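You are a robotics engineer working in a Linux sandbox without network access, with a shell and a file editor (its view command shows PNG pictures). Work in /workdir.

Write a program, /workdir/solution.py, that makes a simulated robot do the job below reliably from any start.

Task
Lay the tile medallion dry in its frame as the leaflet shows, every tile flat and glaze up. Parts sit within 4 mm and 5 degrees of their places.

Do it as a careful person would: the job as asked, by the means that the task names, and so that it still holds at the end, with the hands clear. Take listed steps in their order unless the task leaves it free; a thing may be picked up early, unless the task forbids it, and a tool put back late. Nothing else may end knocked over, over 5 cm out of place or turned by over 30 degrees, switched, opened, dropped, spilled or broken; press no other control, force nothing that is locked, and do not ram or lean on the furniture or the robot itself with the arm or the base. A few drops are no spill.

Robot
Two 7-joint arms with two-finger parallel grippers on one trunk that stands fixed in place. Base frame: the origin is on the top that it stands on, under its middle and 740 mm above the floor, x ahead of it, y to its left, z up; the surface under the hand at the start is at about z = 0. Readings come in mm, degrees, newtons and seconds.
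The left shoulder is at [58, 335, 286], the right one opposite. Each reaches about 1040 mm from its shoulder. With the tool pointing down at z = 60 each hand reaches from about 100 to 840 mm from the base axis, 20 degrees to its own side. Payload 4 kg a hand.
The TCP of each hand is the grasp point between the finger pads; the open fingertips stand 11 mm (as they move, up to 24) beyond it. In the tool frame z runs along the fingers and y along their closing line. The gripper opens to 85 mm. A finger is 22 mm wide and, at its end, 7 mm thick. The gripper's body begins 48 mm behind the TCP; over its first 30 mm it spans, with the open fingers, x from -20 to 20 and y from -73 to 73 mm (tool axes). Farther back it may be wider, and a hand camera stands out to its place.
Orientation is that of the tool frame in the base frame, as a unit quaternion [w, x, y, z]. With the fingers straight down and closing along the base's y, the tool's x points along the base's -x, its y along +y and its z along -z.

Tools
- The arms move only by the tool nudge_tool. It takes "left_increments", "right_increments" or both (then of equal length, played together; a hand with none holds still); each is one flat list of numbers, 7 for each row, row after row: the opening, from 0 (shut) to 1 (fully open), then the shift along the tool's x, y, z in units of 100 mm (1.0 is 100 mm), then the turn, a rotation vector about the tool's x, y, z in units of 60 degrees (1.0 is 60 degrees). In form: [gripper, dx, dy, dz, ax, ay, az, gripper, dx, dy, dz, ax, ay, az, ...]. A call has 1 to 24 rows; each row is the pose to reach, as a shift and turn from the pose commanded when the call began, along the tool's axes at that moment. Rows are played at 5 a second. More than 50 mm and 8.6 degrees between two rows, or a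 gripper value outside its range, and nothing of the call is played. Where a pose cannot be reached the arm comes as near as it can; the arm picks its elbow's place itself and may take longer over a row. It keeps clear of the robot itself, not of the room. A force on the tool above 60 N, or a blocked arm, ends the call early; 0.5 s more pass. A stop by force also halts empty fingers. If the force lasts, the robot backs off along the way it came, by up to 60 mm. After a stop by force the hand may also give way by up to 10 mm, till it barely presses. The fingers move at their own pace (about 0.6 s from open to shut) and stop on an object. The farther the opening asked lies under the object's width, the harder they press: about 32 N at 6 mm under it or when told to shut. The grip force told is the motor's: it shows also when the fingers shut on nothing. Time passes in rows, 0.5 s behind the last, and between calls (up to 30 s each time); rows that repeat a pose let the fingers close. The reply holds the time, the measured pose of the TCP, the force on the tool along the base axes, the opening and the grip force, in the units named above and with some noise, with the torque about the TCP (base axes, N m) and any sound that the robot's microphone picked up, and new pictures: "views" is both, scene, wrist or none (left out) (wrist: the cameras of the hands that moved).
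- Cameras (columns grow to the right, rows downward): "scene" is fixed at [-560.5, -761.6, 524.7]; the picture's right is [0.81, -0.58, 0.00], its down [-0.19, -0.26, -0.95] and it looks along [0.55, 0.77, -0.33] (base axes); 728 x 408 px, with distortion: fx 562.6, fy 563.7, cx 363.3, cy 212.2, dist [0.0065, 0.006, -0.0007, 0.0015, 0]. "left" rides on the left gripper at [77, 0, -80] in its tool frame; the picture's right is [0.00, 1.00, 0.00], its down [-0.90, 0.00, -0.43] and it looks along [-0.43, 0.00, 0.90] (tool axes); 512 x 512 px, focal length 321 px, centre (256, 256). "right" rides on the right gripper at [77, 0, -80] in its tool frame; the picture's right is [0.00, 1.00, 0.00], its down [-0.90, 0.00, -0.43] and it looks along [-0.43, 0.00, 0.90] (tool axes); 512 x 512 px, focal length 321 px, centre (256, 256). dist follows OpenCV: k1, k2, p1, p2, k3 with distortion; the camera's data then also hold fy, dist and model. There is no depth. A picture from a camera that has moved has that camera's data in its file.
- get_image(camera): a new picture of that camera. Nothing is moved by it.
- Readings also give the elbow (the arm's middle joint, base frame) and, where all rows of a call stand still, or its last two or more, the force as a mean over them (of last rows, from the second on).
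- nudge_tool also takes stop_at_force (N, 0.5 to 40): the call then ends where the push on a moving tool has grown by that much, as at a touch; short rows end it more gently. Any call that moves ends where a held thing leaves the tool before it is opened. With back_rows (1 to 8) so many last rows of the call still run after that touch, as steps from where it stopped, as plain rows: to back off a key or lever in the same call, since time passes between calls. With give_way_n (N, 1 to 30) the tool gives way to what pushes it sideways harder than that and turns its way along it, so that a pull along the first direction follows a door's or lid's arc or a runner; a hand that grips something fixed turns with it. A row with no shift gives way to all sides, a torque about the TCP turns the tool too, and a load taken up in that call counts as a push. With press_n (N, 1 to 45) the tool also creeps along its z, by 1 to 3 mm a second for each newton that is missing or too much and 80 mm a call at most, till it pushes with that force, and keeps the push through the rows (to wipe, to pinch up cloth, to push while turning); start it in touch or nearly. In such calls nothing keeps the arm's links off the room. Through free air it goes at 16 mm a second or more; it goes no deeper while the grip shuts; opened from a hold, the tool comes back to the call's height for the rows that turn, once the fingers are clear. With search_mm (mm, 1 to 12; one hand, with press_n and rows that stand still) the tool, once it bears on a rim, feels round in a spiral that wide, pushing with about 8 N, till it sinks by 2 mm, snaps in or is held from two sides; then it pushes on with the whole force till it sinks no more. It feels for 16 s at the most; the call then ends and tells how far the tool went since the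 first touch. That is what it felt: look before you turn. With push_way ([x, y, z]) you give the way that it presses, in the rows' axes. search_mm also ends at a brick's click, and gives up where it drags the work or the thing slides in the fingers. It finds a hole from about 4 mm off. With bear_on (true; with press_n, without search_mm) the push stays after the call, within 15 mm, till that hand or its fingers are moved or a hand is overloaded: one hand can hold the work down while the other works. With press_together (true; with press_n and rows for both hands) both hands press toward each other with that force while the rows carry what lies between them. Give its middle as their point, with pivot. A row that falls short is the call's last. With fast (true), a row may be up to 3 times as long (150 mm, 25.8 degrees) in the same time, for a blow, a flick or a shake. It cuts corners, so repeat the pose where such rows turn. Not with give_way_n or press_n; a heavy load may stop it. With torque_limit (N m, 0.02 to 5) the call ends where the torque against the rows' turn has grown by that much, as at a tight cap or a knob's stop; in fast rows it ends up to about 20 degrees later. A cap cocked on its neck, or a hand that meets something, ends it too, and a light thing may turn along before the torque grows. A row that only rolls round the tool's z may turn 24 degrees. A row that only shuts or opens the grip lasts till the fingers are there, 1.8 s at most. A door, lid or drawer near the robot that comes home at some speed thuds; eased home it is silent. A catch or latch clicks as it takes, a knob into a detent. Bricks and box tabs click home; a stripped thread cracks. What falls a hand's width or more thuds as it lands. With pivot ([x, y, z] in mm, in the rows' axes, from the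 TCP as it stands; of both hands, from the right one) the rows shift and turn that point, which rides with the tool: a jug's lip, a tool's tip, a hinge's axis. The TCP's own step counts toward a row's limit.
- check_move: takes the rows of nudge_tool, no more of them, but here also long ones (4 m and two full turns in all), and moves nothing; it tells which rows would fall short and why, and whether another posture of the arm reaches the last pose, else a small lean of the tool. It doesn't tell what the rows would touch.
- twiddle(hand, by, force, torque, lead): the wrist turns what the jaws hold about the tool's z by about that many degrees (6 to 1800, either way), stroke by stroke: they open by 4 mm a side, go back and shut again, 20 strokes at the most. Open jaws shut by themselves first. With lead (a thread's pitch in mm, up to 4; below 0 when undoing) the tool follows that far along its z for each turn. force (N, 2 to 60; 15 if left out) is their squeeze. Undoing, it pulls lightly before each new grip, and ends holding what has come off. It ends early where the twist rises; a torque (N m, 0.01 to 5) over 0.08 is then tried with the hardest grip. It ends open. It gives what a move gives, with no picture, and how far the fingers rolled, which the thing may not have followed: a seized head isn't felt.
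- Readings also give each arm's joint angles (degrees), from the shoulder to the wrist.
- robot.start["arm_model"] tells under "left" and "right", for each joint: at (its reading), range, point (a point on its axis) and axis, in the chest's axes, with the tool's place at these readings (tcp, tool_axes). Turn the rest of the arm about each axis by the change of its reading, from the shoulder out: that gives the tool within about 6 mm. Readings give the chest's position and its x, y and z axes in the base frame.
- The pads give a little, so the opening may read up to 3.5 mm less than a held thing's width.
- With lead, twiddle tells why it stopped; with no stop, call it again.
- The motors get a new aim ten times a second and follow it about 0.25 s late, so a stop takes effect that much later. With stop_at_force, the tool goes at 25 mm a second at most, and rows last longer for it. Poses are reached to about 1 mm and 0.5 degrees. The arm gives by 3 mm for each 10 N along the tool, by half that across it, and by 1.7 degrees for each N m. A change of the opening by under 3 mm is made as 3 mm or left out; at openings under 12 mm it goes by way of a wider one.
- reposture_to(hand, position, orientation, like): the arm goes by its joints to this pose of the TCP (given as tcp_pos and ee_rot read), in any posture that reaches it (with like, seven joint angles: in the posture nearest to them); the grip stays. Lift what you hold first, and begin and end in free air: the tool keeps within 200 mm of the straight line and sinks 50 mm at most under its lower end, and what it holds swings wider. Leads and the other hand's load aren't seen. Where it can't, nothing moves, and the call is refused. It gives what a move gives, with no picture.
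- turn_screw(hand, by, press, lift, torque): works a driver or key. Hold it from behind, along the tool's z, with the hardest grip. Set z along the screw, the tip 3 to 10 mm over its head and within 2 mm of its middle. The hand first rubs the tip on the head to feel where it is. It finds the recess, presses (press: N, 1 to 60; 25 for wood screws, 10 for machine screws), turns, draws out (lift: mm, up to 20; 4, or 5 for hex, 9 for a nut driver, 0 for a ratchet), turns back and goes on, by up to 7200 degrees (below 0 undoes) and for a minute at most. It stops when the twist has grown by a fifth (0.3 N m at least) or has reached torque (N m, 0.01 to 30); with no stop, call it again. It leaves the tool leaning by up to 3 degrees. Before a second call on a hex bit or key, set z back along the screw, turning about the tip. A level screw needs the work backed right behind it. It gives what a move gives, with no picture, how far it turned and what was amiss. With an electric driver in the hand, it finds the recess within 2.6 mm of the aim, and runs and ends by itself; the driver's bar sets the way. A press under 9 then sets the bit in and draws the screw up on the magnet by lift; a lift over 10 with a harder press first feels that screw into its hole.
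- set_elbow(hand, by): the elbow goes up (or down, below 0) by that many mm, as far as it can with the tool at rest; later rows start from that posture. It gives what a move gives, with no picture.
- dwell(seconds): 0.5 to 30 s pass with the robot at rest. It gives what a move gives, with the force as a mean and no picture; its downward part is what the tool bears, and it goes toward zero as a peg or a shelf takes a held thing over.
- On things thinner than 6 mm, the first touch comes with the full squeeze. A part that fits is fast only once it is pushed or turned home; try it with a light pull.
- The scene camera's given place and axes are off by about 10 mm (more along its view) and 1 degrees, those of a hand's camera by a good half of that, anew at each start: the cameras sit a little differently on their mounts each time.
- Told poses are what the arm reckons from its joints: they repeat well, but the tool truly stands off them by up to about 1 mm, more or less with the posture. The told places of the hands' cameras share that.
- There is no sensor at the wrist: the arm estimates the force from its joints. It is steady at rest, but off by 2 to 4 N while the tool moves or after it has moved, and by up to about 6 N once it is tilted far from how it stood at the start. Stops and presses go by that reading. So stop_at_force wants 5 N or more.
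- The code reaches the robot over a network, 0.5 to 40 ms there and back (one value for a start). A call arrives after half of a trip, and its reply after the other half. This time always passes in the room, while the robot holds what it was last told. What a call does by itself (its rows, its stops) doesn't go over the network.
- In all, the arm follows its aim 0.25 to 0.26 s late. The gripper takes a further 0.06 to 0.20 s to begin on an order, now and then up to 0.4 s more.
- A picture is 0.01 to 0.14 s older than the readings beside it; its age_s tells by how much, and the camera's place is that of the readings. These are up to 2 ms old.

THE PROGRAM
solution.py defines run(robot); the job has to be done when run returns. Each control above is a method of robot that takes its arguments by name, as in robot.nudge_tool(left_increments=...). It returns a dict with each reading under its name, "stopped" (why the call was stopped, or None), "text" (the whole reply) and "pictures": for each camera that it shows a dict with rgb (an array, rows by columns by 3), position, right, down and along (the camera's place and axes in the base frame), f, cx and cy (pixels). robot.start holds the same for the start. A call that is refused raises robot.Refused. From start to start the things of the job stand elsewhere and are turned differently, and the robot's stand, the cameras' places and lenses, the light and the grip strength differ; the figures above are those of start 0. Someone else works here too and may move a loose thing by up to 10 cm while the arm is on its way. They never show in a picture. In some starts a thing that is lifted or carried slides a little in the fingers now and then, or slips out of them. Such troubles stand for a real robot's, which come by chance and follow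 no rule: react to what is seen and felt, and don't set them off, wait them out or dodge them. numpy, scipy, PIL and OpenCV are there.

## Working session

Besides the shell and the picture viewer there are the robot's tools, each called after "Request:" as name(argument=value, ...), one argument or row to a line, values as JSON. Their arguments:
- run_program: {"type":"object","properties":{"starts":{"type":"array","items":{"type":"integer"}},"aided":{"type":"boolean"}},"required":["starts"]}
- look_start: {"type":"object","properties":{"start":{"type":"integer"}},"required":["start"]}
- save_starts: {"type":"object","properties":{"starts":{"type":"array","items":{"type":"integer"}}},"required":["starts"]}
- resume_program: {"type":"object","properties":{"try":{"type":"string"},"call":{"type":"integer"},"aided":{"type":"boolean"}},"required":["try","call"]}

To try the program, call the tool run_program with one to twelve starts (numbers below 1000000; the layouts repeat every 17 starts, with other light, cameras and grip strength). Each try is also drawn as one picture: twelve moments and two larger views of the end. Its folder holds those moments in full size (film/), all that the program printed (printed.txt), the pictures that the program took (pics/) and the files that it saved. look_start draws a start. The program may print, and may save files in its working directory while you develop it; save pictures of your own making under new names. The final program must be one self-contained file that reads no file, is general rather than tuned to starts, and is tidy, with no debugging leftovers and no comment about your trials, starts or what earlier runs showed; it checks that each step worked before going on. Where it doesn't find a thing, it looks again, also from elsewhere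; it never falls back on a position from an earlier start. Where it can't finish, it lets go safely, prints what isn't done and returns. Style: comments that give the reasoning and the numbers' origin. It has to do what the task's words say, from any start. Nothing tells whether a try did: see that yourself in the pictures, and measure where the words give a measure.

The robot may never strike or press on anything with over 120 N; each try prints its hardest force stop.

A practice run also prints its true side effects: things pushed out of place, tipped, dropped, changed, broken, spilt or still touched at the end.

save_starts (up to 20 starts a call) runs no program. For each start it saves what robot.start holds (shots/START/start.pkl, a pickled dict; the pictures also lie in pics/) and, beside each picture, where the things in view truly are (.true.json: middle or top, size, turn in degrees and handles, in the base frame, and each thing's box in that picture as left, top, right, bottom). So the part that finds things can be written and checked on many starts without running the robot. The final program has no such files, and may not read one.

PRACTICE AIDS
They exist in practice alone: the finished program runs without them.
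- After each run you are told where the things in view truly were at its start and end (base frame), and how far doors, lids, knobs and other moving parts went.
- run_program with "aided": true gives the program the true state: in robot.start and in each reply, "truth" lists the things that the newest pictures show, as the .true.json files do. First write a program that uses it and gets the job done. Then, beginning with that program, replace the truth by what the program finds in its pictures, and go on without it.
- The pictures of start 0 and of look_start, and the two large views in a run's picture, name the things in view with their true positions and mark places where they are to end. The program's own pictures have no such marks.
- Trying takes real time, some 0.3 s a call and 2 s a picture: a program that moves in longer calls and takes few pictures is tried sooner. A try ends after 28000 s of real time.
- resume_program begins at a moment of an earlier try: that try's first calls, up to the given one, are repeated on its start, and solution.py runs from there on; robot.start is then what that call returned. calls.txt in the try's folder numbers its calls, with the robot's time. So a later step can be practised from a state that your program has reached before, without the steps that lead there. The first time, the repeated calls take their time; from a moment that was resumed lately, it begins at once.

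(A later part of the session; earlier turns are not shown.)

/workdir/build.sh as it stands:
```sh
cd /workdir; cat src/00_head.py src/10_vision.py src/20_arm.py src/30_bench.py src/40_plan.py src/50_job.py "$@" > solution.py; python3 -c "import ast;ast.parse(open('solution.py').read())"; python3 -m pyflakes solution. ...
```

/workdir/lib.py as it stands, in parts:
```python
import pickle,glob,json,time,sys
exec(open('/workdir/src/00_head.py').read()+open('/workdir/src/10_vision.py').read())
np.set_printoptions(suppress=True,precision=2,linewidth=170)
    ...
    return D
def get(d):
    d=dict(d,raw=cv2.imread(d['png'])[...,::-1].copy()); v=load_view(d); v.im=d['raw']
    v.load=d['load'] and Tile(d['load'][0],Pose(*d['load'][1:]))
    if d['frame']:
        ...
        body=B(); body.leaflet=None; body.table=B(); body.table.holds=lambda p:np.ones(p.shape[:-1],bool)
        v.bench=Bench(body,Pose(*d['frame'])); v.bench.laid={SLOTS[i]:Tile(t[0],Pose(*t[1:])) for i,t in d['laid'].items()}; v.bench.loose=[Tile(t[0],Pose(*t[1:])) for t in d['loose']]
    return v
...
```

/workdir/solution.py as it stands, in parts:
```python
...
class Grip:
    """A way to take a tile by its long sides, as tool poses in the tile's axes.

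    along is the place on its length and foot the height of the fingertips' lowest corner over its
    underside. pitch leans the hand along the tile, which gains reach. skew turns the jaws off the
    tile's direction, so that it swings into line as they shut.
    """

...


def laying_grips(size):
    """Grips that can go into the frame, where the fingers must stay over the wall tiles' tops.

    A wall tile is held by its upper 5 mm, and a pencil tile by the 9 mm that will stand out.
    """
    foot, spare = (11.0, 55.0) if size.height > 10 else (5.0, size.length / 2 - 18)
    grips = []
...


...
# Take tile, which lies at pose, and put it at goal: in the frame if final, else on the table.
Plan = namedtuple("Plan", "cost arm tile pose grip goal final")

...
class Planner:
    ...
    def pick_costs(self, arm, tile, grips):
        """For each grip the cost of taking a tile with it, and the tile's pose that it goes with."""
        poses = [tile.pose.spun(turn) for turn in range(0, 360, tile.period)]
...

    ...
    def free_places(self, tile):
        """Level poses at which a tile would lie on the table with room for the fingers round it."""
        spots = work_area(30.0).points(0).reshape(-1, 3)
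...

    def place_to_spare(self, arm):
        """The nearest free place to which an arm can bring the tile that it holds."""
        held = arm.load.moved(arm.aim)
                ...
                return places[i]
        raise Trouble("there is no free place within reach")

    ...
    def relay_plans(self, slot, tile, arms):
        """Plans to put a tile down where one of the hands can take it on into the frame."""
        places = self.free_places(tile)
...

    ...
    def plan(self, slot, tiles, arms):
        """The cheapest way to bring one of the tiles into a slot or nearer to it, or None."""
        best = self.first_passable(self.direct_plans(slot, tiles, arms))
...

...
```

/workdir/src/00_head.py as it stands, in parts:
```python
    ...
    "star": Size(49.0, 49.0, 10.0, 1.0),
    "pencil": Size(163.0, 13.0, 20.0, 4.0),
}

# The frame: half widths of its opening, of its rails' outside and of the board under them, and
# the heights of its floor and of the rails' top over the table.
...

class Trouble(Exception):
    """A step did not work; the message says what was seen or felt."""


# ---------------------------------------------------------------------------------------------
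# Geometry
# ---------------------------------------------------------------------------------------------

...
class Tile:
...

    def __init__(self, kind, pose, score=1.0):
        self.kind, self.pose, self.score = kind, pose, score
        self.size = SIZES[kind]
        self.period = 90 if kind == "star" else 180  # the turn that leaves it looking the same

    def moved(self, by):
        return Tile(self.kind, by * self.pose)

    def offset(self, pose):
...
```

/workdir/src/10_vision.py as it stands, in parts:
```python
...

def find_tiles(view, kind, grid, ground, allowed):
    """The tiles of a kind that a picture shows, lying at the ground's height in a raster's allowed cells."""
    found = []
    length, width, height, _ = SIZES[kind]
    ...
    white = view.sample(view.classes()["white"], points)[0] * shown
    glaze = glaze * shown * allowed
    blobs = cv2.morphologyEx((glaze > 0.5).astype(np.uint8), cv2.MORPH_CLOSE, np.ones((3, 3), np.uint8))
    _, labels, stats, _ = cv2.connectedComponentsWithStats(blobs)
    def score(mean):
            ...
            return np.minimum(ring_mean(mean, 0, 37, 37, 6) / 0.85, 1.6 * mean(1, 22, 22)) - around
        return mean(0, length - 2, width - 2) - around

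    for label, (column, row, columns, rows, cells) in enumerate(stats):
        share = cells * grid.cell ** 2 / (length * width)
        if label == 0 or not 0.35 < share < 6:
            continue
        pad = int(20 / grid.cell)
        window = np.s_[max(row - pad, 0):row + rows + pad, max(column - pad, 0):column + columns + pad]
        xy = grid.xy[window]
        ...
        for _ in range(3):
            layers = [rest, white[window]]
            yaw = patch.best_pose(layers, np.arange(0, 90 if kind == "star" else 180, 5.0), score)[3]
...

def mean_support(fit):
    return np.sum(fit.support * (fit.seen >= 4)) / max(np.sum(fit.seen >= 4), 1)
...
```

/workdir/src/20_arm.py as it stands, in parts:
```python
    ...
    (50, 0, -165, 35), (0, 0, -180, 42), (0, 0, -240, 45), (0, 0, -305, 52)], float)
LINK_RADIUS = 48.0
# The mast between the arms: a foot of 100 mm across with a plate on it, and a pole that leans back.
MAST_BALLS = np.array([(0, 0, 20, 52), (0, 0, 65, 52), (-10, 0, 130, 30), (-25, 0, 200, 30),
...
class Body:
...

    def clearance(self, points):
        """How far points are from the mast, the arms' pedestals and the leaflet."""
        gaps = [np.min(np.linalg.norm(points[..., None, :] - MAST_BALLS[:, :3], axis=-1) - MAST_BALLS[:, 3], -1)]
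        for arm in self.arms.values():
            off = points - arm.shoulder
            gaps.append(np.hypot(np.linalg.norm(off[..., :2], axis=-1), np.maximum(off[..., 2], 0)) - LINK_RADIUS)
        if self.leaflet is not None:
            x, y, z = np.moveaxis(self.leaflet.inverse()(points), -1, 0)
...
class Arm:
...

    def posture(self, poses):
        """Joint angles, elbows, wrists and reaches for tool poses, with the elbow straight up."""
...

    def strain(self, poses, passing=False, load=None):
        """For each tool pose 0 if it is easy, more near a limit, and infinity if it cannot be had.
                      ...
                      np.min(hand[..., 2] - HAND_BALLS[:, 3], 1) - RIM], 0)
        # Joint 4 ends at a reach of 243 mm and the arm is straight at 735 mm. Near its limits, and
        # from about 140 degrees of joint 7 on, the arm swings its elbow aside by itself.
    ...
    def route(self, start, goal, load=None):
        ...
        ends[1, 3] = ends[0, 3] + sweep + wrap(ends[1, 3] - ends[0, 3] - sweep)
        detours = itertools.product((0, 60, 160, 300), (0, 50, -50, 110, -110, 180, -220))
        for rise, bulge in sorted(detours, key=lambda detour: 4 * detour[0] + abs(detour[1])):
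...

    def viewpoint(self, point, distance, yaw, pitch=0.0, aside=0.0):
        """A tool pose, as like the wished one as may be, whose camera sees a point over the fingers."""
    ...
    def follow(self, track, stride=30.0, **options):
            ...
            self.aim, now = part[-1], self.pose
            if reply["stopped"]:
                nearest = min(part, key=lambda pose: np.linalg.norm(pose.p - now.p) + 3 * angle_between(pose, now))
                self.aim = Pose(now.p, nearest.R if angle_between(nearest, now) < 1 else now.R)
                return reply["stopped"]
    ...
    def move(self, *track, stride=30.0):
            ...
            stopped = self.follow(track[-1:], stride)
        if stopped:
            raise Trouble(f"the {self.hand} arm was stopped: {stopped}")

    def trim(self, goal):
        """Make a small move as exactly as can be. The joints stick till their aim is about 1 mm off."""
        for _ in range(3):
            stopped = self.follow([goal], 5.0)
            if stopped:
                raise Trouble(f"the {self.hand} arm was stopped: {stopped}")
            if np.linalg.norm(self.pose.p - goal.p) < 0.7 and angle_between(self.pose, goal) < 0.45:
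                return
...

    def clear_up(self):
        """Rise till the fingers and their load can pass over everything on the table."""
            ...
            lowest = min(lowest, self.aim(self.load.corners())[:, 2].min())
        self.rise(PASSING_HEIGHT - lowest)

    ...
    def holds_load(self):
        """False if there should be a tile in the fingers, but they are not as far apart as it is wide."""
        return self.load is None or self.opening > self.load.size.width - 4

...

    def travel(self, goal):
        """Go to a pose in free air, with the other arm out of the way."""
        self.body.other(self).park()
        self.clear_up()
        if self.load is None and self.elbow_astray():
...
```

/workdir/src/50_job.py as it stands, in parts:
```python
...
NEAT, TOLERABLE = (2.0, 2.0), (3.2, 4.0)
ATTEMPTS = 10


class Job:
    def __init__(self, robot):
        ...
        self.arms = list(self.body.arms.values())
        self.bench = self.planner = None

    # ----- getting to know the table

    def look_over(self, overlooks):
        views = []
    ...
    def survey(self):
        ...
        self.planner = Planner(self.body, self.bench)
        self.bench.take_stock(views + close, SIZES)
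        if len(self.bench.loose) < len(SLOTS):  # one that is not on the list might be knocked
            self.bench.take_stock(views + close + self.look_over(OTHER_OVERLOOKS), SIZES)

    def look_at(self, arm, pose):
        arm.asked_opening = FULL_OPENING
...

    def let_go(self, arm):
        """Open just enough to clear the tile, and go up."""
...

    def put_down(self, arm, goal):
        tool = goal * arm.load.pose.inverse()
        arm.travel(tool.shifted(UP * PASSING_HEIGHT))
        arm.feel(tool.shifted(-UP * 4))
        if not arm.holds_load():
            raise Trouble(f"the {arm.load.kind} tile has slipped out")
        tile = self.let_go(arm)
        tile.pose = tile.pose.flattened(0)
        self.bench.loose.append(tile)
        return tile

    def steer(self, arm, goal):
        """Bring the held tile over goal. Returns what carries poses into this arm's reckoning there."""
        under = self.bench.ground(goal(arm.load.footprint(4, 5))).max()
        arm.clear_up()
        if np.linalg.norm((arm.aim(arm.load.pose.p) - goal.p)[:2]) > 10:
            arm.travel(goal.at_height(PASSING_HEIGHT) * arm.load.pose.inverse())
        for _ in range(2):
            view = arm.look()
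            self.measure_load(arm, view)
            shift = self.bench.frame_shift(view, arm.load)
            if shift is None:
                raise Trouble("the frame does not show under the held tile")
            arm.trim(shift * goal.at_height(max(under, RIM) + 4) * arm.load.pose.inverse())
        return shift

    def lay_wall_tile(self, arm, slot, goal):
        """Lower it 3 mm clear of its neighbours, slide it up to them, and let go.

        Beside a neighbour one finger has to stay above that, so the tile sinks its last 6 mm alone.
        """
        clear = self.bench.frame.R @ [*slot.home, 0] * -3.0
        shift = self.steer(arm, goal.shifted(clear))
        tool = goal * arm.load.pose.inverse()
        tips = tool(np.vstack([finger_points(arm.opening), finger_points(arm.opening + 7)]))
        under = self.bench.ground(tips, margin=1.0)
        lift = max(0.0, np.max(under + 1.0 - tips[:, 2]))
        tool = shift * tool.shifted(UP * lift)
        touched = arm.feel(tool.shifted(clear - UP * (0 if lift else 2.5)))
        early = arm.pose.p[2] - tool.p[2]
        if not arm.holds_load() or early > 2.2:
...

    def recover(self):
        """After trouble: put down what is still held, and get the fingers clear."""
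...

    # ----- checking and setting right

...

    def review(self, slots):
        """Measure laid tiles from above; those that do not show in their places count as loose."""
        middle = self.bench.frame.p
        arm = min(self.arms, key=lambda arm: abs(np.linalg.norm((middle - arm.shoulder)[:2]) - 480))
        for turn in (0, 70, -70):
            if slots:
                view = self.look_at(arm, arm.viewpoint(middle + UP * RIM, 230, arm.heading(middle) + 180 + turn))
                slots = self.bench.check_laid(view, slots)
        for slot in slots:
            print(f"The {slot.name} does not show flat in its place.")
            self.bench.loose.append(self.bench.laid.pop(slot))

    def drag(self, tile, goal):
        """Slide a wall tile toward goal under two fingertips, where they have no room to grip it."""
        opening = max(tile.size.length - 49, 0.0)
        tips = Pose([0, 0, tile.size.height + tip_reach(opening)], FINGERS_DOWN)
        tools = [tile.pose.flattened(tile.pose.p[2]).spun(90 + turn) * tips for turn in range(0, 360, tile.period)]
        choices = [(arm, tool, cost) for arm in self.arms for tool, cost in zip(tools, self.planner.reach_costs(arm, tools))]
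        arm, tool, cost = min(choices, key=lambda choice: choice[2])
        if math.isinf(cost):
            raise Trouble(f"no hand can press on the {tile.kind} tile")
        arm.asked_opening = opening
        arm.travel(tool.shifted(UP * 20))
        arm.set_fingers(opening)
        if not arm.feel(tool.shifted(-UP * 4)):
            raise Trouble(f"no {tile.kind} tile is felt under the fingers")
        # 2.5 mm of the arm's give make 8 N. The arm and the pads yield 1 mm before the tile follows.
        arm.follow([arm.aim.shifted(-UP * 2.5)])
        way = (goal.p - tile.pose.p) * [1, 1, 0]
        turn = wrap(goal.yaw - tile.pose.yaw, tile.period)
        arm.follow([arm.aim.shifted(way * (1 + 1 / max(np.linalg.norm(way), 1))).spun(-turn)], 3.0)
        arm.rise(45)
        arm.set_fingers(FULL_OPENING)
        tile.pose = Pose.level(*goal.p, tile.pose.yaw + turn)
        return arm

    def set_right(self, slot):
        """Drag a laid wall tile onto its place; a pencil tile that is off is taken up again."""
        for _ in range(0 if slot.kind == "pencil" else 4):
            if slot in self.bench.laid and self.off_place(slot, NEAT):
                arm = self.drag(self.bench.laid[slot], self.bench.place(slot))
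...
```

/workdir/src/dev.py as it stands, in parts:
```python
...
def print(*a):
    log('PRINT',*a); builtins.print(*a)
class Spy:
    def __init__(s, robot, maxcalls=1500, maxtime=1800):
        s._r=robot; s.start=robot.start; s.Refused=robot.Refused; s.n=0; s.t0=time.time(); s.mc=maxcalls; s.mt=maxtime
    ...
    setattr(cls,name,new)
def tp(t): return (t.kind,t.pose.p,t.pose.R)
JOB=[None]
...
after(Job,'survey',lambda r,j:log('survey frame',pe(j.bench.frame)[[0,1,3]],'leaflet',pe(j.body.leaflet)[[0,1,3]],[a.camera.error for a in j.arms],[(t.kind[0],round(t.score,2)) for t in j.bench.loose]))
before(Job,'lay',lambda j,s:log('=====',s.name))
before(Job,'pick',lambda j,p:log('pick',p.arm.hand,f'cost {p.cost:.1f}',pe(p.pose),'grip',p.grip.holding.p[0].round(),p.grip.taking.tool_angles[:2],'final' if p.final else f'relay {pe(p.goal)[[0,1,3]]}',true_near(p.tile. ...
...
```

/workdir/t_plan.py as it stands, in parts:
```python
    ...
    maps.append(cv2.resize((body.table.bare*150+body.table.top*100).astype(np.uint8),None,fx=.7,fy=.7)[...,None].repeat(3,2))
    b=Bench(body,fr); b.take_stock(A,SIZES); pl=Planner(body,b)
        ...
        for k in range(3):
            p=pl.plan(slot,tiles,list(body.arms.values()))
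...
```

View /workdir/v/a.png

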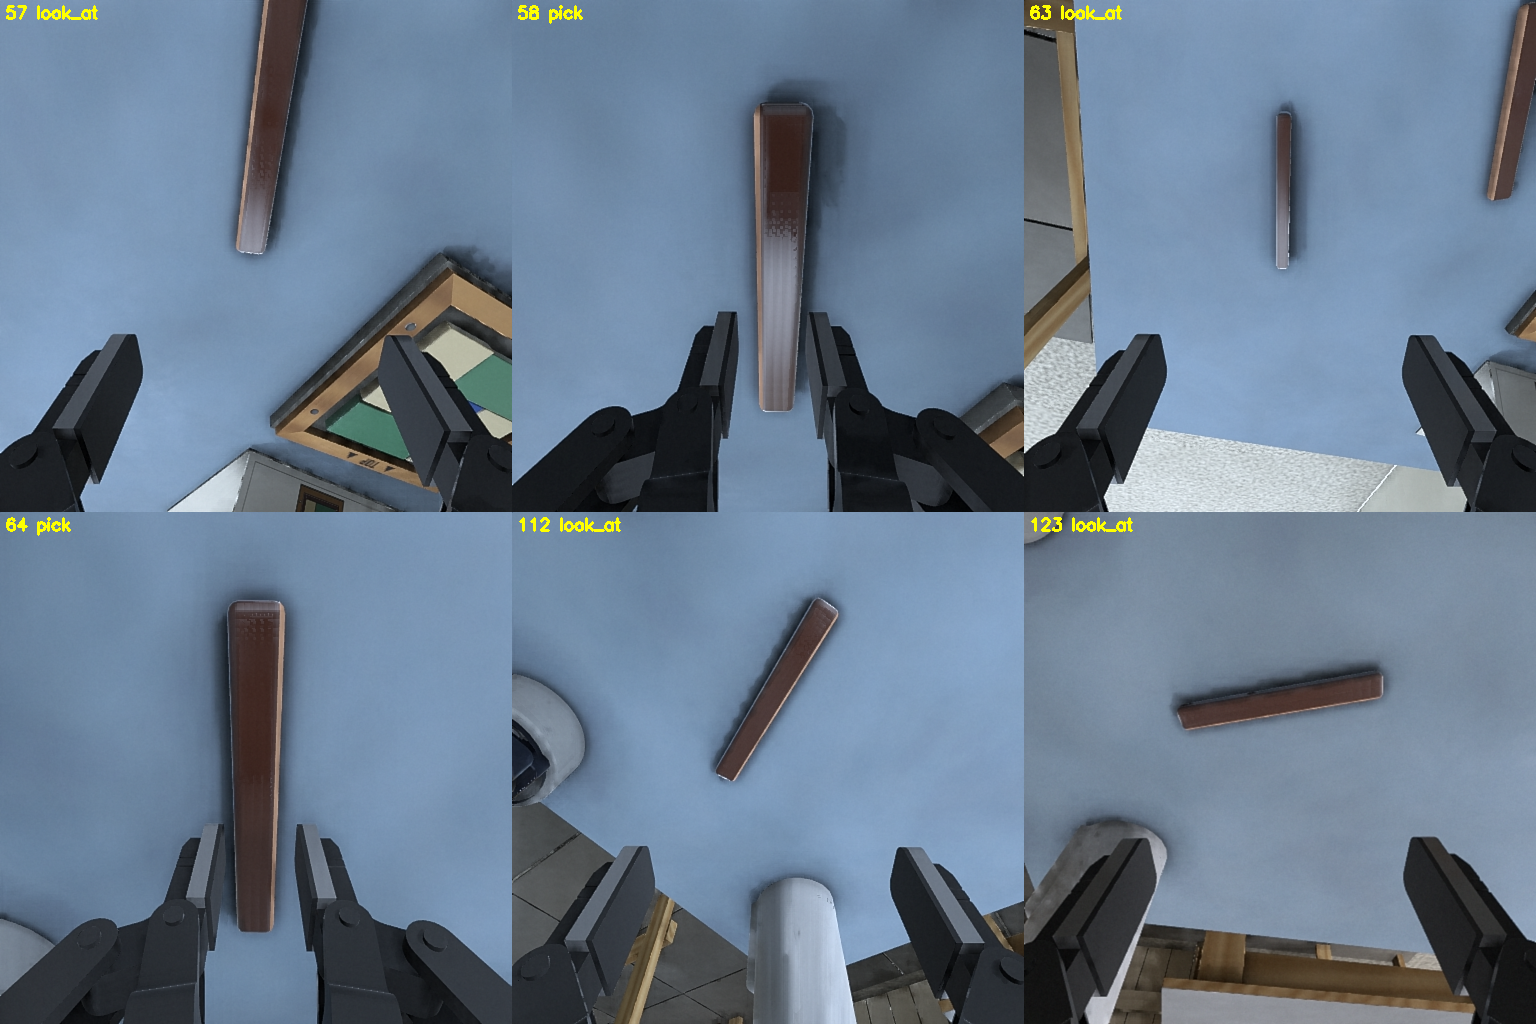

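```bash
cd /workdir && cat > t_load.py <<'E'
exec(open('lib.py').read())
def truth_err(d,tile,pose):
    T=[t for t in d['truth'] if tile.kind in t['name']]
    c=pose([0,0,tile.size.height/2]); t=min(T,key=lambda t:np.linalg.norm(np.array(t['centre'])-c))
    e=pose.R.T@(c-t['centre']); return f"e{e.round(1)} tilt {pose.tilt:.1f}/{t['tilt']}"
for st in sys.argv[1:]:
  D=load_run(st)
  for i,d in enumerate(D):
    if not d['load'] or d['load'][0]!='pencil': continue
    v=get(d); load=v.load
    fit=fit_tile(v,load.moved(v.tool),(3,.05,.3,.05,.3,.05),4.0)
    s=f"{st} {i} {d['tag'][:5]} q{quality(fit):.2f} m{fit.misfit:.0f} {fit.support.round(1)} {fit.seen.astype(int)} {truth_err(d,load,fit.pose)}"
    if quality(fit) < 0.75 or fit.support[0::2][fit.seen[0::2] >= 4].min(initial=1) < 0.5:
        tips = Pose([0, 0, tip_reach(v.opening)], np.eye(3))
        starts = [v.tool * tips.varied([along, 0, down, 0, swing, 0]) * tips.inverse() for swing in (0, 5, -5, 12, -12, 20, -20) for along in (0, 7, -7) for down in (0, 3)]
        fits = [fit_tile(v, load.moved(start), (4, .05, 1.5, 0.05, 4, .05), 4.0) for start in starts]
        fit = max([fit] + fits, key=lambda fit: round(quality(fit), 1))
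        s+=f"\n      -> q{quality(fit):.2f} m{fit.misfit:.0f} {fit.support.round(1)} {truth_err(d,load,fit.pose)}"
    print(s)
E
python3 t_load.py 34 37 35 41 47
```

```text
34 58 carry q1.00 m2 [0. 1. 1. 1.] [ 0 20  7 20] e[-0.3 -1.1  0.7] tilt 0.1/0
34 59 steer q0.82 m5 [0.  1.  1.  0.4] [ 0 20  7 20] e[-0.7 -0.4  0.2] tilt 0.4/0
34 60 steer q0.73 m7 [0.  1.  1.  0.2] [ 0 20  7 20] e[-0.6 -0.5  0.1] tilt 0.4/0
      -> q0.77 m7 [0.  0.8 1.  0.5] e[-0.2 -0.5 -0. ] tilt 11.7/0
34 63 carry q1.00 m2 [0. 1. 1. 1.] [ 0 28  7 20] e[ 0.4  0.1 -0.6] tilt 0.1/0
34 64 steer q0.80 m8 [0.  1.  0.9 0.6] [ 0 27  7 21] e[-0.5  0.3  2.5] tilt 0.3/0
34 65 steer q0.78 m9 [0.  0.9 0.9 0.6] [ 0 28  7 20] e[-0.1  0.4  3.1] tilt 0.2/0
34 68 carry q0.98 m2 [0. 1. 1. 1.] [ 0 21  7 20] e[-0.7 -0.6 -0. ] tilt 0.3/0
34 71 carry q0.97 m2 [0.  0.9 1.  1. ] [ 0 29  7 20] e[-0.2 -0.3  0.1] tilt 0.4/1
34 72 steer q0.89 m6 [0.  0.7 1.  1. ] [ 0 30  7 20] e[-0.3 -0.3  0.4] tilt 0.5/0
34 73 steer q0.85 m6 [0.  0.6 1.  1. ] [ 0 30  7 20] e[-0.1  0.6 -0.3] tilt 0.2/1
34 76 carry q0.98 m2 [0. 1. 1. 1.] [ 0 21  7 21] e[-0.6 -0.6 -0.3] tilt 0.1/0
34 77 steer q0.00 m18 [0.  1.  0.4 0.3] [ 0 21  7 21] e[-0.9 -0.9 -0. ] tilt 0.1/0
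      -> q0.69 m10 [0.  0.8 1.  0.2] e[-9.4 -0.9 -0.1] tilt 5.5/0
34 78 steer q0.69 m8 [0.  0.8 1.  0.2] [ 0 27  7 24] e[-10.7  -0.7  -0.1] tilt 0.3/5
      -> q0.86 m6 [0.  0.9 1.  0.7] e[-0.8 -0.7 -0.6] tilt 4.3/5
37 56 carry q1.00 m2 [1. 1. 1. 1.] [ 7 32  7 24] e[1.3 0.3 0. ] tilt 0.2/0
37 67 carry q1.00 m1 [0. 1. 1. 1.] [ 0 29  7 21] e[-0.9  0.2  0.1] tilt 0.3/1
37 70 carry q0.95 m2 [0.  1.  1.  0.9] [ 0 29  7 21] e[-0.8  0.5  0.8] tilt 0.3/1
37 71 steer q0.68 m9 [0.  0.4 1.  0.7] [ 0 29  7 21] e[ 1.2 -0.1  5.9] tilt 0.3/7
      -> q0.97 m4 [1.  0.9 1.  1. ] e[-1.  -0.1  2.5] tilt 9.2/7
37 72 steer q0.87 m6 [1.  0.5 1.  0.9] [ 7 28  7 18] e[-1.  -0.7  2.7] tilt 0.1/2
37 79 carry q1.00 m2 [1. 1. 1. 1.] [ 7 32  7 31] e[-0.5  0.1  0.3] tilt 0.2/0
37 80 steer q0.99 m4 [0. 1. 1. 1.] [ 0 32  7 29] e[1.4 1.1 2.1] tilt 0.2/3
37 81 steer q0.92 m6 [0.  0.8 1.  1. ] [ 0 32  7 29] e[1.  0.5 2.4] tilt 0.3/2
37 103 carry q1.00 m2 [0. 1. 1. 1.] [ 0 31  7 25] e[ 0.9  0.4 -0. ] tilt 0.3/0
37 104 steer q0.99 m3 [0. 1. 1. 1.] [ 0 32  7 26] e[ 0.2  0.7 -0.1] tilt 0.2/0
37 105 steer q0.92 m5 [0.  0.8 1.  1. ] [ 0 32  7 26] e[-0.2  0.8  0.2] tilt 0.2/0
35 52 carry q1.00 m4 [1. 1. 1. 1.] [ 7 31  7 26] e[-0.5 -1.1  0.3] tilt 0.2/1
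35 53 steer q0.92 m5 [1.  1.  1.  0.7] [ 7 31  7 26] e[0.  0.1 0.2] tilt 0.2/0
35 54 steer q0.92 m5 [1.  1.  1.  0.7] [ 7 31  7 26] e[-0.   0.2  0.2] tilt 0.1/0
35 58 carry q0.98 m3 [0.  0.9 1.  1. ] [ 0 32  7 22] e[1.2 0.4 0.4] tilt 0.3/1
35 59 steer q0.90 m5 [0.  0.9 1.  0.8] [ 0 33  7 23] e[-0.3  0.5  1.2] tilt 0.3/1
35 60 steer q0.96 m4 [0.  0.9 1.  1. ] [ 0 33  7 23] e[ 0.2 -0.5  0.7] tilt 0.3/1
35 65 carry q1.00 m1 [0. 1. 1. 1.] [ 0 23  7 31] e[ 0.8 -0.6  0.3] tilt 0.2/0
35 66 steer q0.90 m4 [0.  1.  1.  0.7] [ 0 22  7 31] e[-0.4 -0.1 -0. ] tilt 0.4/1
35 67 steer q0.99 m3 [0. 1. 1. 1.] [ 0 22  7 31] e[-0.5  0.3 -0.2] tilt 0.3/1
35 71 carry q1.00 m1 [0. 1. 1. 1.] [ 0 18  7 24] e[ 1.2 -0.1  0.1] tilt 0.3/0
35 72 steer q0.97 m3 [0.  1.  1.  0.9] [ 0 17  7 24] e[ 1.3 -0.6  0.9] tilt 0.4/1
35 73 steer q0.97 m2 [0.  1.  1.  0.9] [ 0 17  7 24] e[ 1.  -0.6  0.2] tilt 0.4/1
35 77 carry q0.99 m3 [0. 1. 1. 1.] [ 0 23  7 27] e[-1.   0.   0.1] tilt 0.2/0
35 78 steer q0.99 m3 [0. 1. 1. 1.] [ 0 23  7 27] e[-1.   0.  -0.2] tilt 0.2/0
35 81 carry q1.00 m1 [0. 1. 1. 1.] [ 0 23  7 27] e[-0.5 -0.4  0.3] tilt 0.2/1
35 82 steer q0.89 m5 [0.  1.  1.  0.7] [ 0 23  7 27] e[-0.4  0.1  0.5] tilt 0.2/1
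35 85 carry q1.00 m1 [0. 1. 1. 1.] [ 0 23  7 26] e[-0.1 -0.9  0.3] tilt 0.2/0
35 86 steer q0.88 m5 [0.  1.  1.  0.7] [ 0 23  7 26] e[-0.1 -0.1  0.2] tilt 0.2/0
35 89 carry q1.00 m1 [0. 1. 1. 1.] [ 0 23  7 26] e[-0.3 -0.4  0.6] tilt 0.3/0
35 90 steer q0.89 m6 [0.  1.  1.  0.7] [ 0 23  7 27] e[-0.9 -0.3  0.1] tilt 0.3/0
35 93 carry q1.00 m1 [0. 1. 1. 1.] [ 0 23  7 27] e[-0.5 -0.2  0.1] tilt 0.5/0
35 94 steer q0.96 m5 [0.  1.  1.  0.9] [ 0 23  7 27] e[-0.8 -0.2  0.6] tilt 0.3/0
35 97 carry q1.00 m1 [0. 1. 1. 1.] [ 0 23  7 27] e[-0.7  0.  -0.3] tilt 0.5/0
35 98 steer q0.95 m4 [0.  1.  1.  0.9] [ 0 23  7 27] e[-0.9 -0.2  0.4] tilt 0.5/0
35 101 carry q1.00 m1 [0. 1. 1. 1.] [ 0 22  7 26] e[-0.3 -0.5  0.6] tilt 0.2/0
35 102 steer q0.95 m4 [0.  1.  1.  0.8] [ 0 22  7 26] e[-0.9 -0.1  0.1] tilt 0.1/0
35 105 carry q1.00 m1 [0. 1. 1. 1.] [ 0 22  7 27] e[-0.4  0.1  0.5] tilt 0.2/0
35 106 steer q0.94 m4 [0.  1.  1.  0.8] [ 0 22  7 27] e[ 0.1 -0.5  0.2] tilt 0.3/0
35 109 carry q1.00 m1 [0. 1. 1. 1.] [ 0 23  7 27] e[-0.7 -0.4 -0.4] tilt 0.3/0
35 110 steer q0.91 m5 [0.  1.  1.  0.7] [ 0 23  7 27] e[-0.2 -0.4  0.2] tilt 0.3/0
41 52 carry q1.00 m2 [1. 1. 1. 1.] [ 7 30  7 25] e[-0.3  1.2  0.4] tilt 0.2/0
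41 53 steer q0.71 m19 [0.  0.9 1.  1. ] [ 7 30  7 25] e[-0.3  0.2  2.1] tilt 0.2/0
      -> q0.96 m4 [1.  0.9 1.  0.9] e[-0.4  0.2 -0.7] tilt 0.8/0
41 54 steer q0.97 m4 [1.  1.  1.  0.9] [ 7 32  7 25] e[-0.1 -0.1 -0.4] tilt 0.2/1
41 58 carry q1.00 m1 [1. 1. 1. 1.] [ 7 35  7 25] e[0.8 0.3 1. ] tilt 0.1/0
41 59 steer q0.98 m3 [1.  1.  1.  0.9] [ 7 34  7 25] e[0.8 0.  0.4] tilt 0.4/0
41 60 steer q1.00 m2 [1. 1. 1. 1.] [ 7 34  7 25] e[0.7 0.  0.2] tilt 0.2/0
41 64 carry q1.00 m3 [1. 1. 1. 1.] [ 7 30  7 26] e[-0.5  0.6  0.2] tilt 0.3/0
41 65 steer q1.00 m5 [1. 1. 1. 1.] [ 7 30  7 26] e[-0.2  0.8  0.6] tilt 0.5/0
41 66 steer q0.99 m5 [1. 1. 1. 1.] [ 7 30  7 26] e[0.3 0.6 0.1] tilt 0.1/0
41 72 carry q1.00 m3 [1. 1. 1. 1.] [ 7 30  7 26] e[-0.6  1.   0.3] tilt 0.2/0
41 73 steer q1.00 m1 [1. 1. 1. 1.] [ 7 30  7 26] e[-0.1  1.5  0.1] tilt 0.2/0
41 74 steer q1.00 m1 [1. 1. 1. 1.] [ 7 30  7 26] e[0.3 0.8 0.5] tilt 0.2/0
47 54 carry q0.86 m6 [1.  0.5 1.  1. ] [ 7 24  7 33] e[-1.1  0.   0.5] tilt 0.3/0
47 55 steer q0.79 m9 [1.  0.2 1.  1. ] [ 7 24  7 33] e[-1.4  0.2 -0.4] tilt 0.2/0
47 56 steer q0.79 m9 [1.  0.2 1.  1. ] [ 7 24  7 33] e[-1.6  0.2  0.1] tilt 0.2/0
47 60 carry q0.77 m6 [1.  0.1 1.  1. ] [ 7 21  7 33] e[-1.9 -0.1  0.7] tilt 0.5/0
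47 61 steer q0.81 m7 [1.  0.2 1.  1. ] [ 7 20  7 33] e[-2.   1.3  0.6] tilt 0.0/1
47 62 steer q0.81 m9 [1.  0.2 1.  1. ] [ 7 20  7 33] e[-1.6  0.8  0.2] tilt 0.2/1
47 66 carry q1.00 m1 [0. 1. 1. 1.] [ 0 31  7 14] e[-0.8  0.2  0.6] tilt 0.2/0
47 67 steer q0.99 m1 [0. 1. 1. 1.] [ 0 31  7 14] e[-0.7  0.1  1.2] tilt 0.6/1
47 68 steer q0.90 m4 [0.  0.7 1.  1. ] [ 0 31  7 14] e[-1.   0.4  0.7] tilt 0.5/0
47 72 carry q0.88 m6 [1.  0.5 1.  1. ] [ 7 20  7 33] e[-0.8  0.1  0.2] tilt 0.2/0
47 73 steer q0.98 m5 [1.  1.  1.  0.9] [ 7 20  7 33] e[-0.6  1.  -0.1] tilt 0.4/0
47 74 steer q0.99 m2 [1. 1. 1. 1.] [ 7 20  7 33] e[-1.6  0.5  0.2] tilt 0.5/1
```

```bash
cd /workdir && cat build.sh && mkdir -p old && cp -r src old/src1 && python3 - <<'E'
import re
def sub(path,a,b,cnt=1):
    s=open(path).read(); assert s.count(a)>=1,(path,a); open(path,'w').write(s.replace(a,b) if cnt==0 else s.replace(a,b,cnt))
H='src/00_head.py'
sub(H,'''    "pencil": Size(163.0, 13.0, 20.0, 4.0),
}
''','''    "pencil": Size(163.0, 13.0, 20.0, 4.0),
}
TOPPLED = Size(163.0, 20.0, 13.0, 3.0)  # a pencil tile on its side
''')
sub(H,'''    def __init__(self, kind, pose, score=1.0):
        self.kind, self.pose, self.score = kind, pose, score
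        self.size = SIZES[kind]
        self.period = 90 if kind == "star" else 180  # the turn that leaves it looking the same

    def moved(self, by):
        return Tile(self.kind, by * self.pose)
''','''    def __init__(self, kind, pose, score=1.0, toppled=False):
        self.kind, self.pose, self.score, self.toppled = kind, pose, score, toppled
        self.period = 90 if kind == "star" else 180  # the turn that leaves it looking the same
        self.fallen = False  # it has slipped from the fingers, and may lie on anything
        self.vague = False  # its colour shows, but its edges could not be measured

    @property
    def size(self):
        return TOPPLED if self.toppled else SIZES[self.kind]

    def at(self, pose):
        return Tile(self.kind, pose, self.score, self.toppled)

    def moved(self, by):
        return self.at(by * self.pose)
''')
sub(H,'''class Trouble(Exception):
    """A step did not work; the message says what was seen or felt."""
''','''class Trouble(Exception):
    """A step did not work; the message says what was seen or felt."""


class Bump(Trouble):
    """An arm met something where there should have been free air."""
''')

V='src/10_vision.py'
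sub(V,'''def find_tiles(view, kind, grid, ground, allowed):
    """The tiles of a kind that a picture shows, lying at the ground's height in a raster's allowed cells."""
''','''def find_tiles(view, kind, grid, ground, allowed, known):
    """The tiles of a kind that a picture shows, lying at the ground's height in a raster's allowed cells.

    known lists the corners of tiles of that kind that are not wanted; a wanted one may overlap them.
    """
''')
sub(V,'''    glaze = glaze * shown * allowed
''','''    unknown = np.ones_like(view.open)
    for corners in known:
        view.hide(corners, unknown)
    unknown = view.sample(unknown, points)[0]
    glaze, overlap = glaze * shown * allowed * unknown, glaze * shown * (1 - unknown)
''')
sub(V,'''        return mean(0, length - 2, width - 2) - around
''','''        return mean(0, length - 2, width - 2) + 0.6 * mean(2, length - 2, width - 2) - around
''')
sub(V,'''        if label == 0 or not 0.35 < share < 6:
            continue
        pad = int(20 / grid.cell)
''','''        if label == 0 or not 0.25 < share < 6:
            continue
        pad = int((20 if share > 0.8 else 50) / grid.cell)
''')
sub(V,"layers = [rest, white[window]]","layers = [rest, white[window], overlap[window]]")
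sub(V,'''def mean_support(fit):''','''def glaze_side(view, tile):
    """1 or -1: along which way of its y a toppled pencil tile has its glazed top.

    The lowest 3 mm of its flanks are bare clay, which is lighter and redder than the glaze.
    """
    x, y = np.meshgrid(np.arange(-75, 75, 2.0), np.arange(7.0, 9.5, 0.5))
    clay = []
    for side in (1, -1):
        rgb, shown = view.sample(view.rgb, tile.pose(np.dstack([x, -side * y, np.full(x.shape, 11.5)])))
        clay.append(np.median((rgb @ [2.0, 0.0, -1.0])[shown]) if shown.any() else 0.0)
    return 1 if clay[0] > clay[1] else -1


def mean_support(fit):''')

A='src/20_arm.py'
sub(A,'''LINK_RADIUS = 48.0
''','''# The fingers' corners, open and shut.
FINGER_CORNERS = np.vstack([box_corners((-11, 11), (-50, 50), (11, -15)), box_corners((-11, 11), (0,), (24,))])
LINK_RADIUS = 48.0
''')
sub(A,'''    def clearance(self, points):
        """How far points are from the mast, the arms' pedestals and the leaflet."""
''','''    def clearance(self, points, own=None):
        """How far points are from the mast, the leaflet and the arms' pedestals.

        Each arm but own is taken to be at rest, with its upper arm standing over its pedestal.
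        """
''')
sub(A,'''            gaps.append(np.hypot(np.linalg.norm(off[..., :2], axis=-1), np.maximum(off[..., 2], 0)) - LINK_RADIUS)
''','''            over = np.maximum(off[..., 2] - (0 if arm is own else arm.upper), 0)
            gaps.append(np.hypot(np.linalg.norm(off[..., :2], axis=-1), over) - LINK_RADIUS)
''')
s=open(A).read()
a=s.index('    def strain(self'); b=s.index('        # Joint 4 ends at')
s=s[:a]+'''    def gaps(self, poses, load=None):
        """For each tool pose, how near hand, forearm or load come to anything tall."""
        _, elbow, wrist, _ = self.posture(poses)
        hand = place_all(poses, HAND_BALLS[:, :3])
        forearm = wrist[:, None] + (elbow - wrist)[:, None] * np.linspace(0.2, 0.8, 4)[:, None]
        small = FINGER_CORNERS if load is None else np.vstack([FINGER_CORNERS, load.corners(), load.pose.p])
        return np.min([np.min(self.body.clearance(hand, self) - HAND_BALLS[:, 3], 1),
                       np.min(self.body.clearance(forearm, self), 1) - LINK_RADIUS,
                       np.min(self.body.clearance(place_all(poses, small), self), 1)], 0)

    def strain(self, poses, passing=False, load=None):
        """For each tool pose 0 if it is easy, more near a limit, and infinity if it cannot be had.

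        Poses that are only passed through may come a little nearer to the limits.
        """
        angles, _, wrist, reach = self.posture(poses)
        hand = place_all(poses, HAND_BALLS[:, :3])
        gap = np.minimum(self.gaps(poses, load), np.min(hand[..., 2] - HAND_BALLS[:, 3], 1) - RIM)
'''+s[b:]
a=s.index('        detours = itertools.product('); b=s.index('    def viewpoint(')
s=s[:a]+'''        detours = itertools.product((0, 40, 90, 170, 300), (0, 50, -50, 110, -110, 180, -220))
        best, least = None, math.inf
        for cost, rise, bulge in sorted((4 * rise + abs(bulge), rise, bulge) for rise, bulge in detours):
            if cost >= least:
                break
            s = np.linspace(0, 1, 121)[:, None]
            track = ends[0] + s * (ends[1] - ends[0])
            track[:, 1:3] += np.minimum(1, 1.4 * np.sin(np.pi * s)) * [bulge, rise]
            heading = np.radians(track[:, 0])
            P = np.c_[self.shoulder[:2] + track[:, 1:2] * np.c_[np.cos(heading), np.sin(heading)], track[:, 2]]
            R = Rotation.from_euler("ZYX", track[:, 3:], degrees=True).as_matrix() @ FINGERS_DOWN
            poses = [Pose(*pair) for pair in zip(P, R)]
            if (np.isfinite(self.strain(poses[3:], True, load)).all()
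                    and np.abs(np.diff(self.posture(poses)[0], axis=0)).max() < 20):
                cost += self.hazard(poses, load)
                if cost < least:
                    best, least = poses, cost
        return best

    def hazard(self, track, load):
        """What it costs, in mm of detour, to pass near something or to carry a tile near the table's edge."""
        P, gaps = np.array([pose.p for pose in track]), self.gaps(track, load)
        # An arm in motion lags and cuts corners, so away from its ends a track should keep 40 mm clear.
        wanted = np.min([gaps[end] + np.linalg.norm(P - P[end], axis=1) / 4 for end in (0, -1)], 0).clip(max=40)
        hazard = 30 * np.max(wanted - gaps)
        if load is not None:
            hazard += 300 * ~self.body.table.holds(P[:, None] + box_corners((-40, 40), (-40, 40), (0,))).all()
        return hazard

'''+s[b:]
s=s.replace('''        if stopped:
            raise Trouble(f"the {self.hand} arm was stopped: {stopped}")

    def trim(self, goal):
        """Make a small move as exactly as can be. The joints stick till their aim is about 1 mm off."""
        for _ in range(3):
            stopped = self.follow([goal], 5.0)
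            if stopped:
                raise Trouble(f"the {self.hand} arm was stopped: {stopped}")
''','''        self.raise_if(stopped)

    def raise_if(self, stopped):
        if stopped:
            raise (Trouble if "left the tool" in stopped else Bump)(f"the {self.hand} arm was stopped ({stopped})")

    def trim(self, goal):
        """Make a small move as exactly as can be. The joints stick till their aim is about 1 mm off."""
        for _ in range(3):
            self.raise_if(self.follow([goal], 5.0))
''')
s=s.replace('''        if reply["stopped"]:
            raise Trouble(f"the {self.hand} arm was stopped: {reply['stopped']}")
''','''        self.raise_if(reply["stopped"])
''')
s=s.replace('''    def clear_up(self):''','''    def clear_up(self, height=PASSING_HEIGHT):''').replace("self.rise(PASSING_HEIGHT - lowest)","self.rise(height - lowest)")
s=s.replace("self.opening > self.load.size.width - 4","self.opening > SIZES[self.load.kind].width - 4")
s=s.replace('''    def travel(self, goal):
        """Go to a pose in free air, with the other arm out of the way."""
        self.body.other(self).park()
''','''    def travel(self, goal, alone=True):
        """Go to a pose in free air; if alone, the other arm is put out of the way first."""
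        if alone:
            self.body.other(self).park()
''')
open(A,'w').write(s)
E
cat > src/30_bench.py <<'E'
# ---------------------------------------------------------------------------------------------
# What lies on the table
# ---------------------------------------------------------------------------------------------

# Spreads for fit_tile: a tile that lies on something known can only slide and spin.
LYING = (5.0, 5.0, 0.3, 0.1, 0.1, 4.0)


class Bench:
    """The frame and the tiles, as last seen."""

    def __init__(self, body, frame):
        self.body, self.frame = body, frame
        self.loose, self.laid = [], {}
        self.mirages = []  # tiles that a closer look did not bear out

    def place(self, slot):
        return self.frame * Pose.level(slot.u, slot.v, FLOOR, slot.turn)

    def blocks(self, but=None):
        """Pose, length, width and height of all that lies about."""
        rails = [self.frame.spun(turn).varied([0, (INNER + OUTER) / 2, 0, 0, 0, 0]) for turn in (0, 90, 180, 270)]
        return ([(self.frame, 2 * BOARD, 2 * BOARD, FLOOR)] + [(rail, 2 * OUTER, OUTER - INNER, RIM) for rail in rails]
                + [(tile.pose, *tile.size[:3]) for tile in (*self.loose, *self.laid.values()) if tile is not but])

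    def ground(self, points, margin=0.0, but=None):
        """The height of what is under points, or within a margin beside them."""
        return np.max([np.where(plan_distance(points, pose, length, width) < margin, pose.p[2] + height, 0.0)
                       for pose, length, width, height in self.blocks(but)], 0)

    def gap(self, points, but=None):
        """How far points are from the frame and from the tiles (below 0 inside them)."""
        gaps = []
        for pose, *extent in self.blocks(but):
            local = np.abs(pose.inverse()(points) - UP * extent[2] / 2) - np.array(extent) / 2
            gaps.append(np.linalg.norm(np.maximum(local, 0), axis=-1) + np.minimum(local.max(-1), 0))
        return np.min(gaps, 0)

    def on_frame(self, tile):
        return plan_distance(tile.pose(tile.footprint(-2, 8)), self.frame, 2 * OUTER, 2 * OUTER).min() < 0

    def resting(self, tile, pose, margin, but=None):
        """The pose in which a tile comes to rest when let down at pose: the lowest for its middle."""
        local = tile.footprint(margin, 3)
        under = self.ground(pose.flattened(0)(local), but=but or tile)
        if np.ptp(under) < 0.5:
            return pose.flattened(under.max())
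        z, along, across = linprog([1, 0, 0], A_ub=-np.c_[np.ones(len(local)), local[:, :2]], b_ub=-under,
                                   bounds=[(None, None), (-0.6, 0.6), (-0.6, 0.6)]).x
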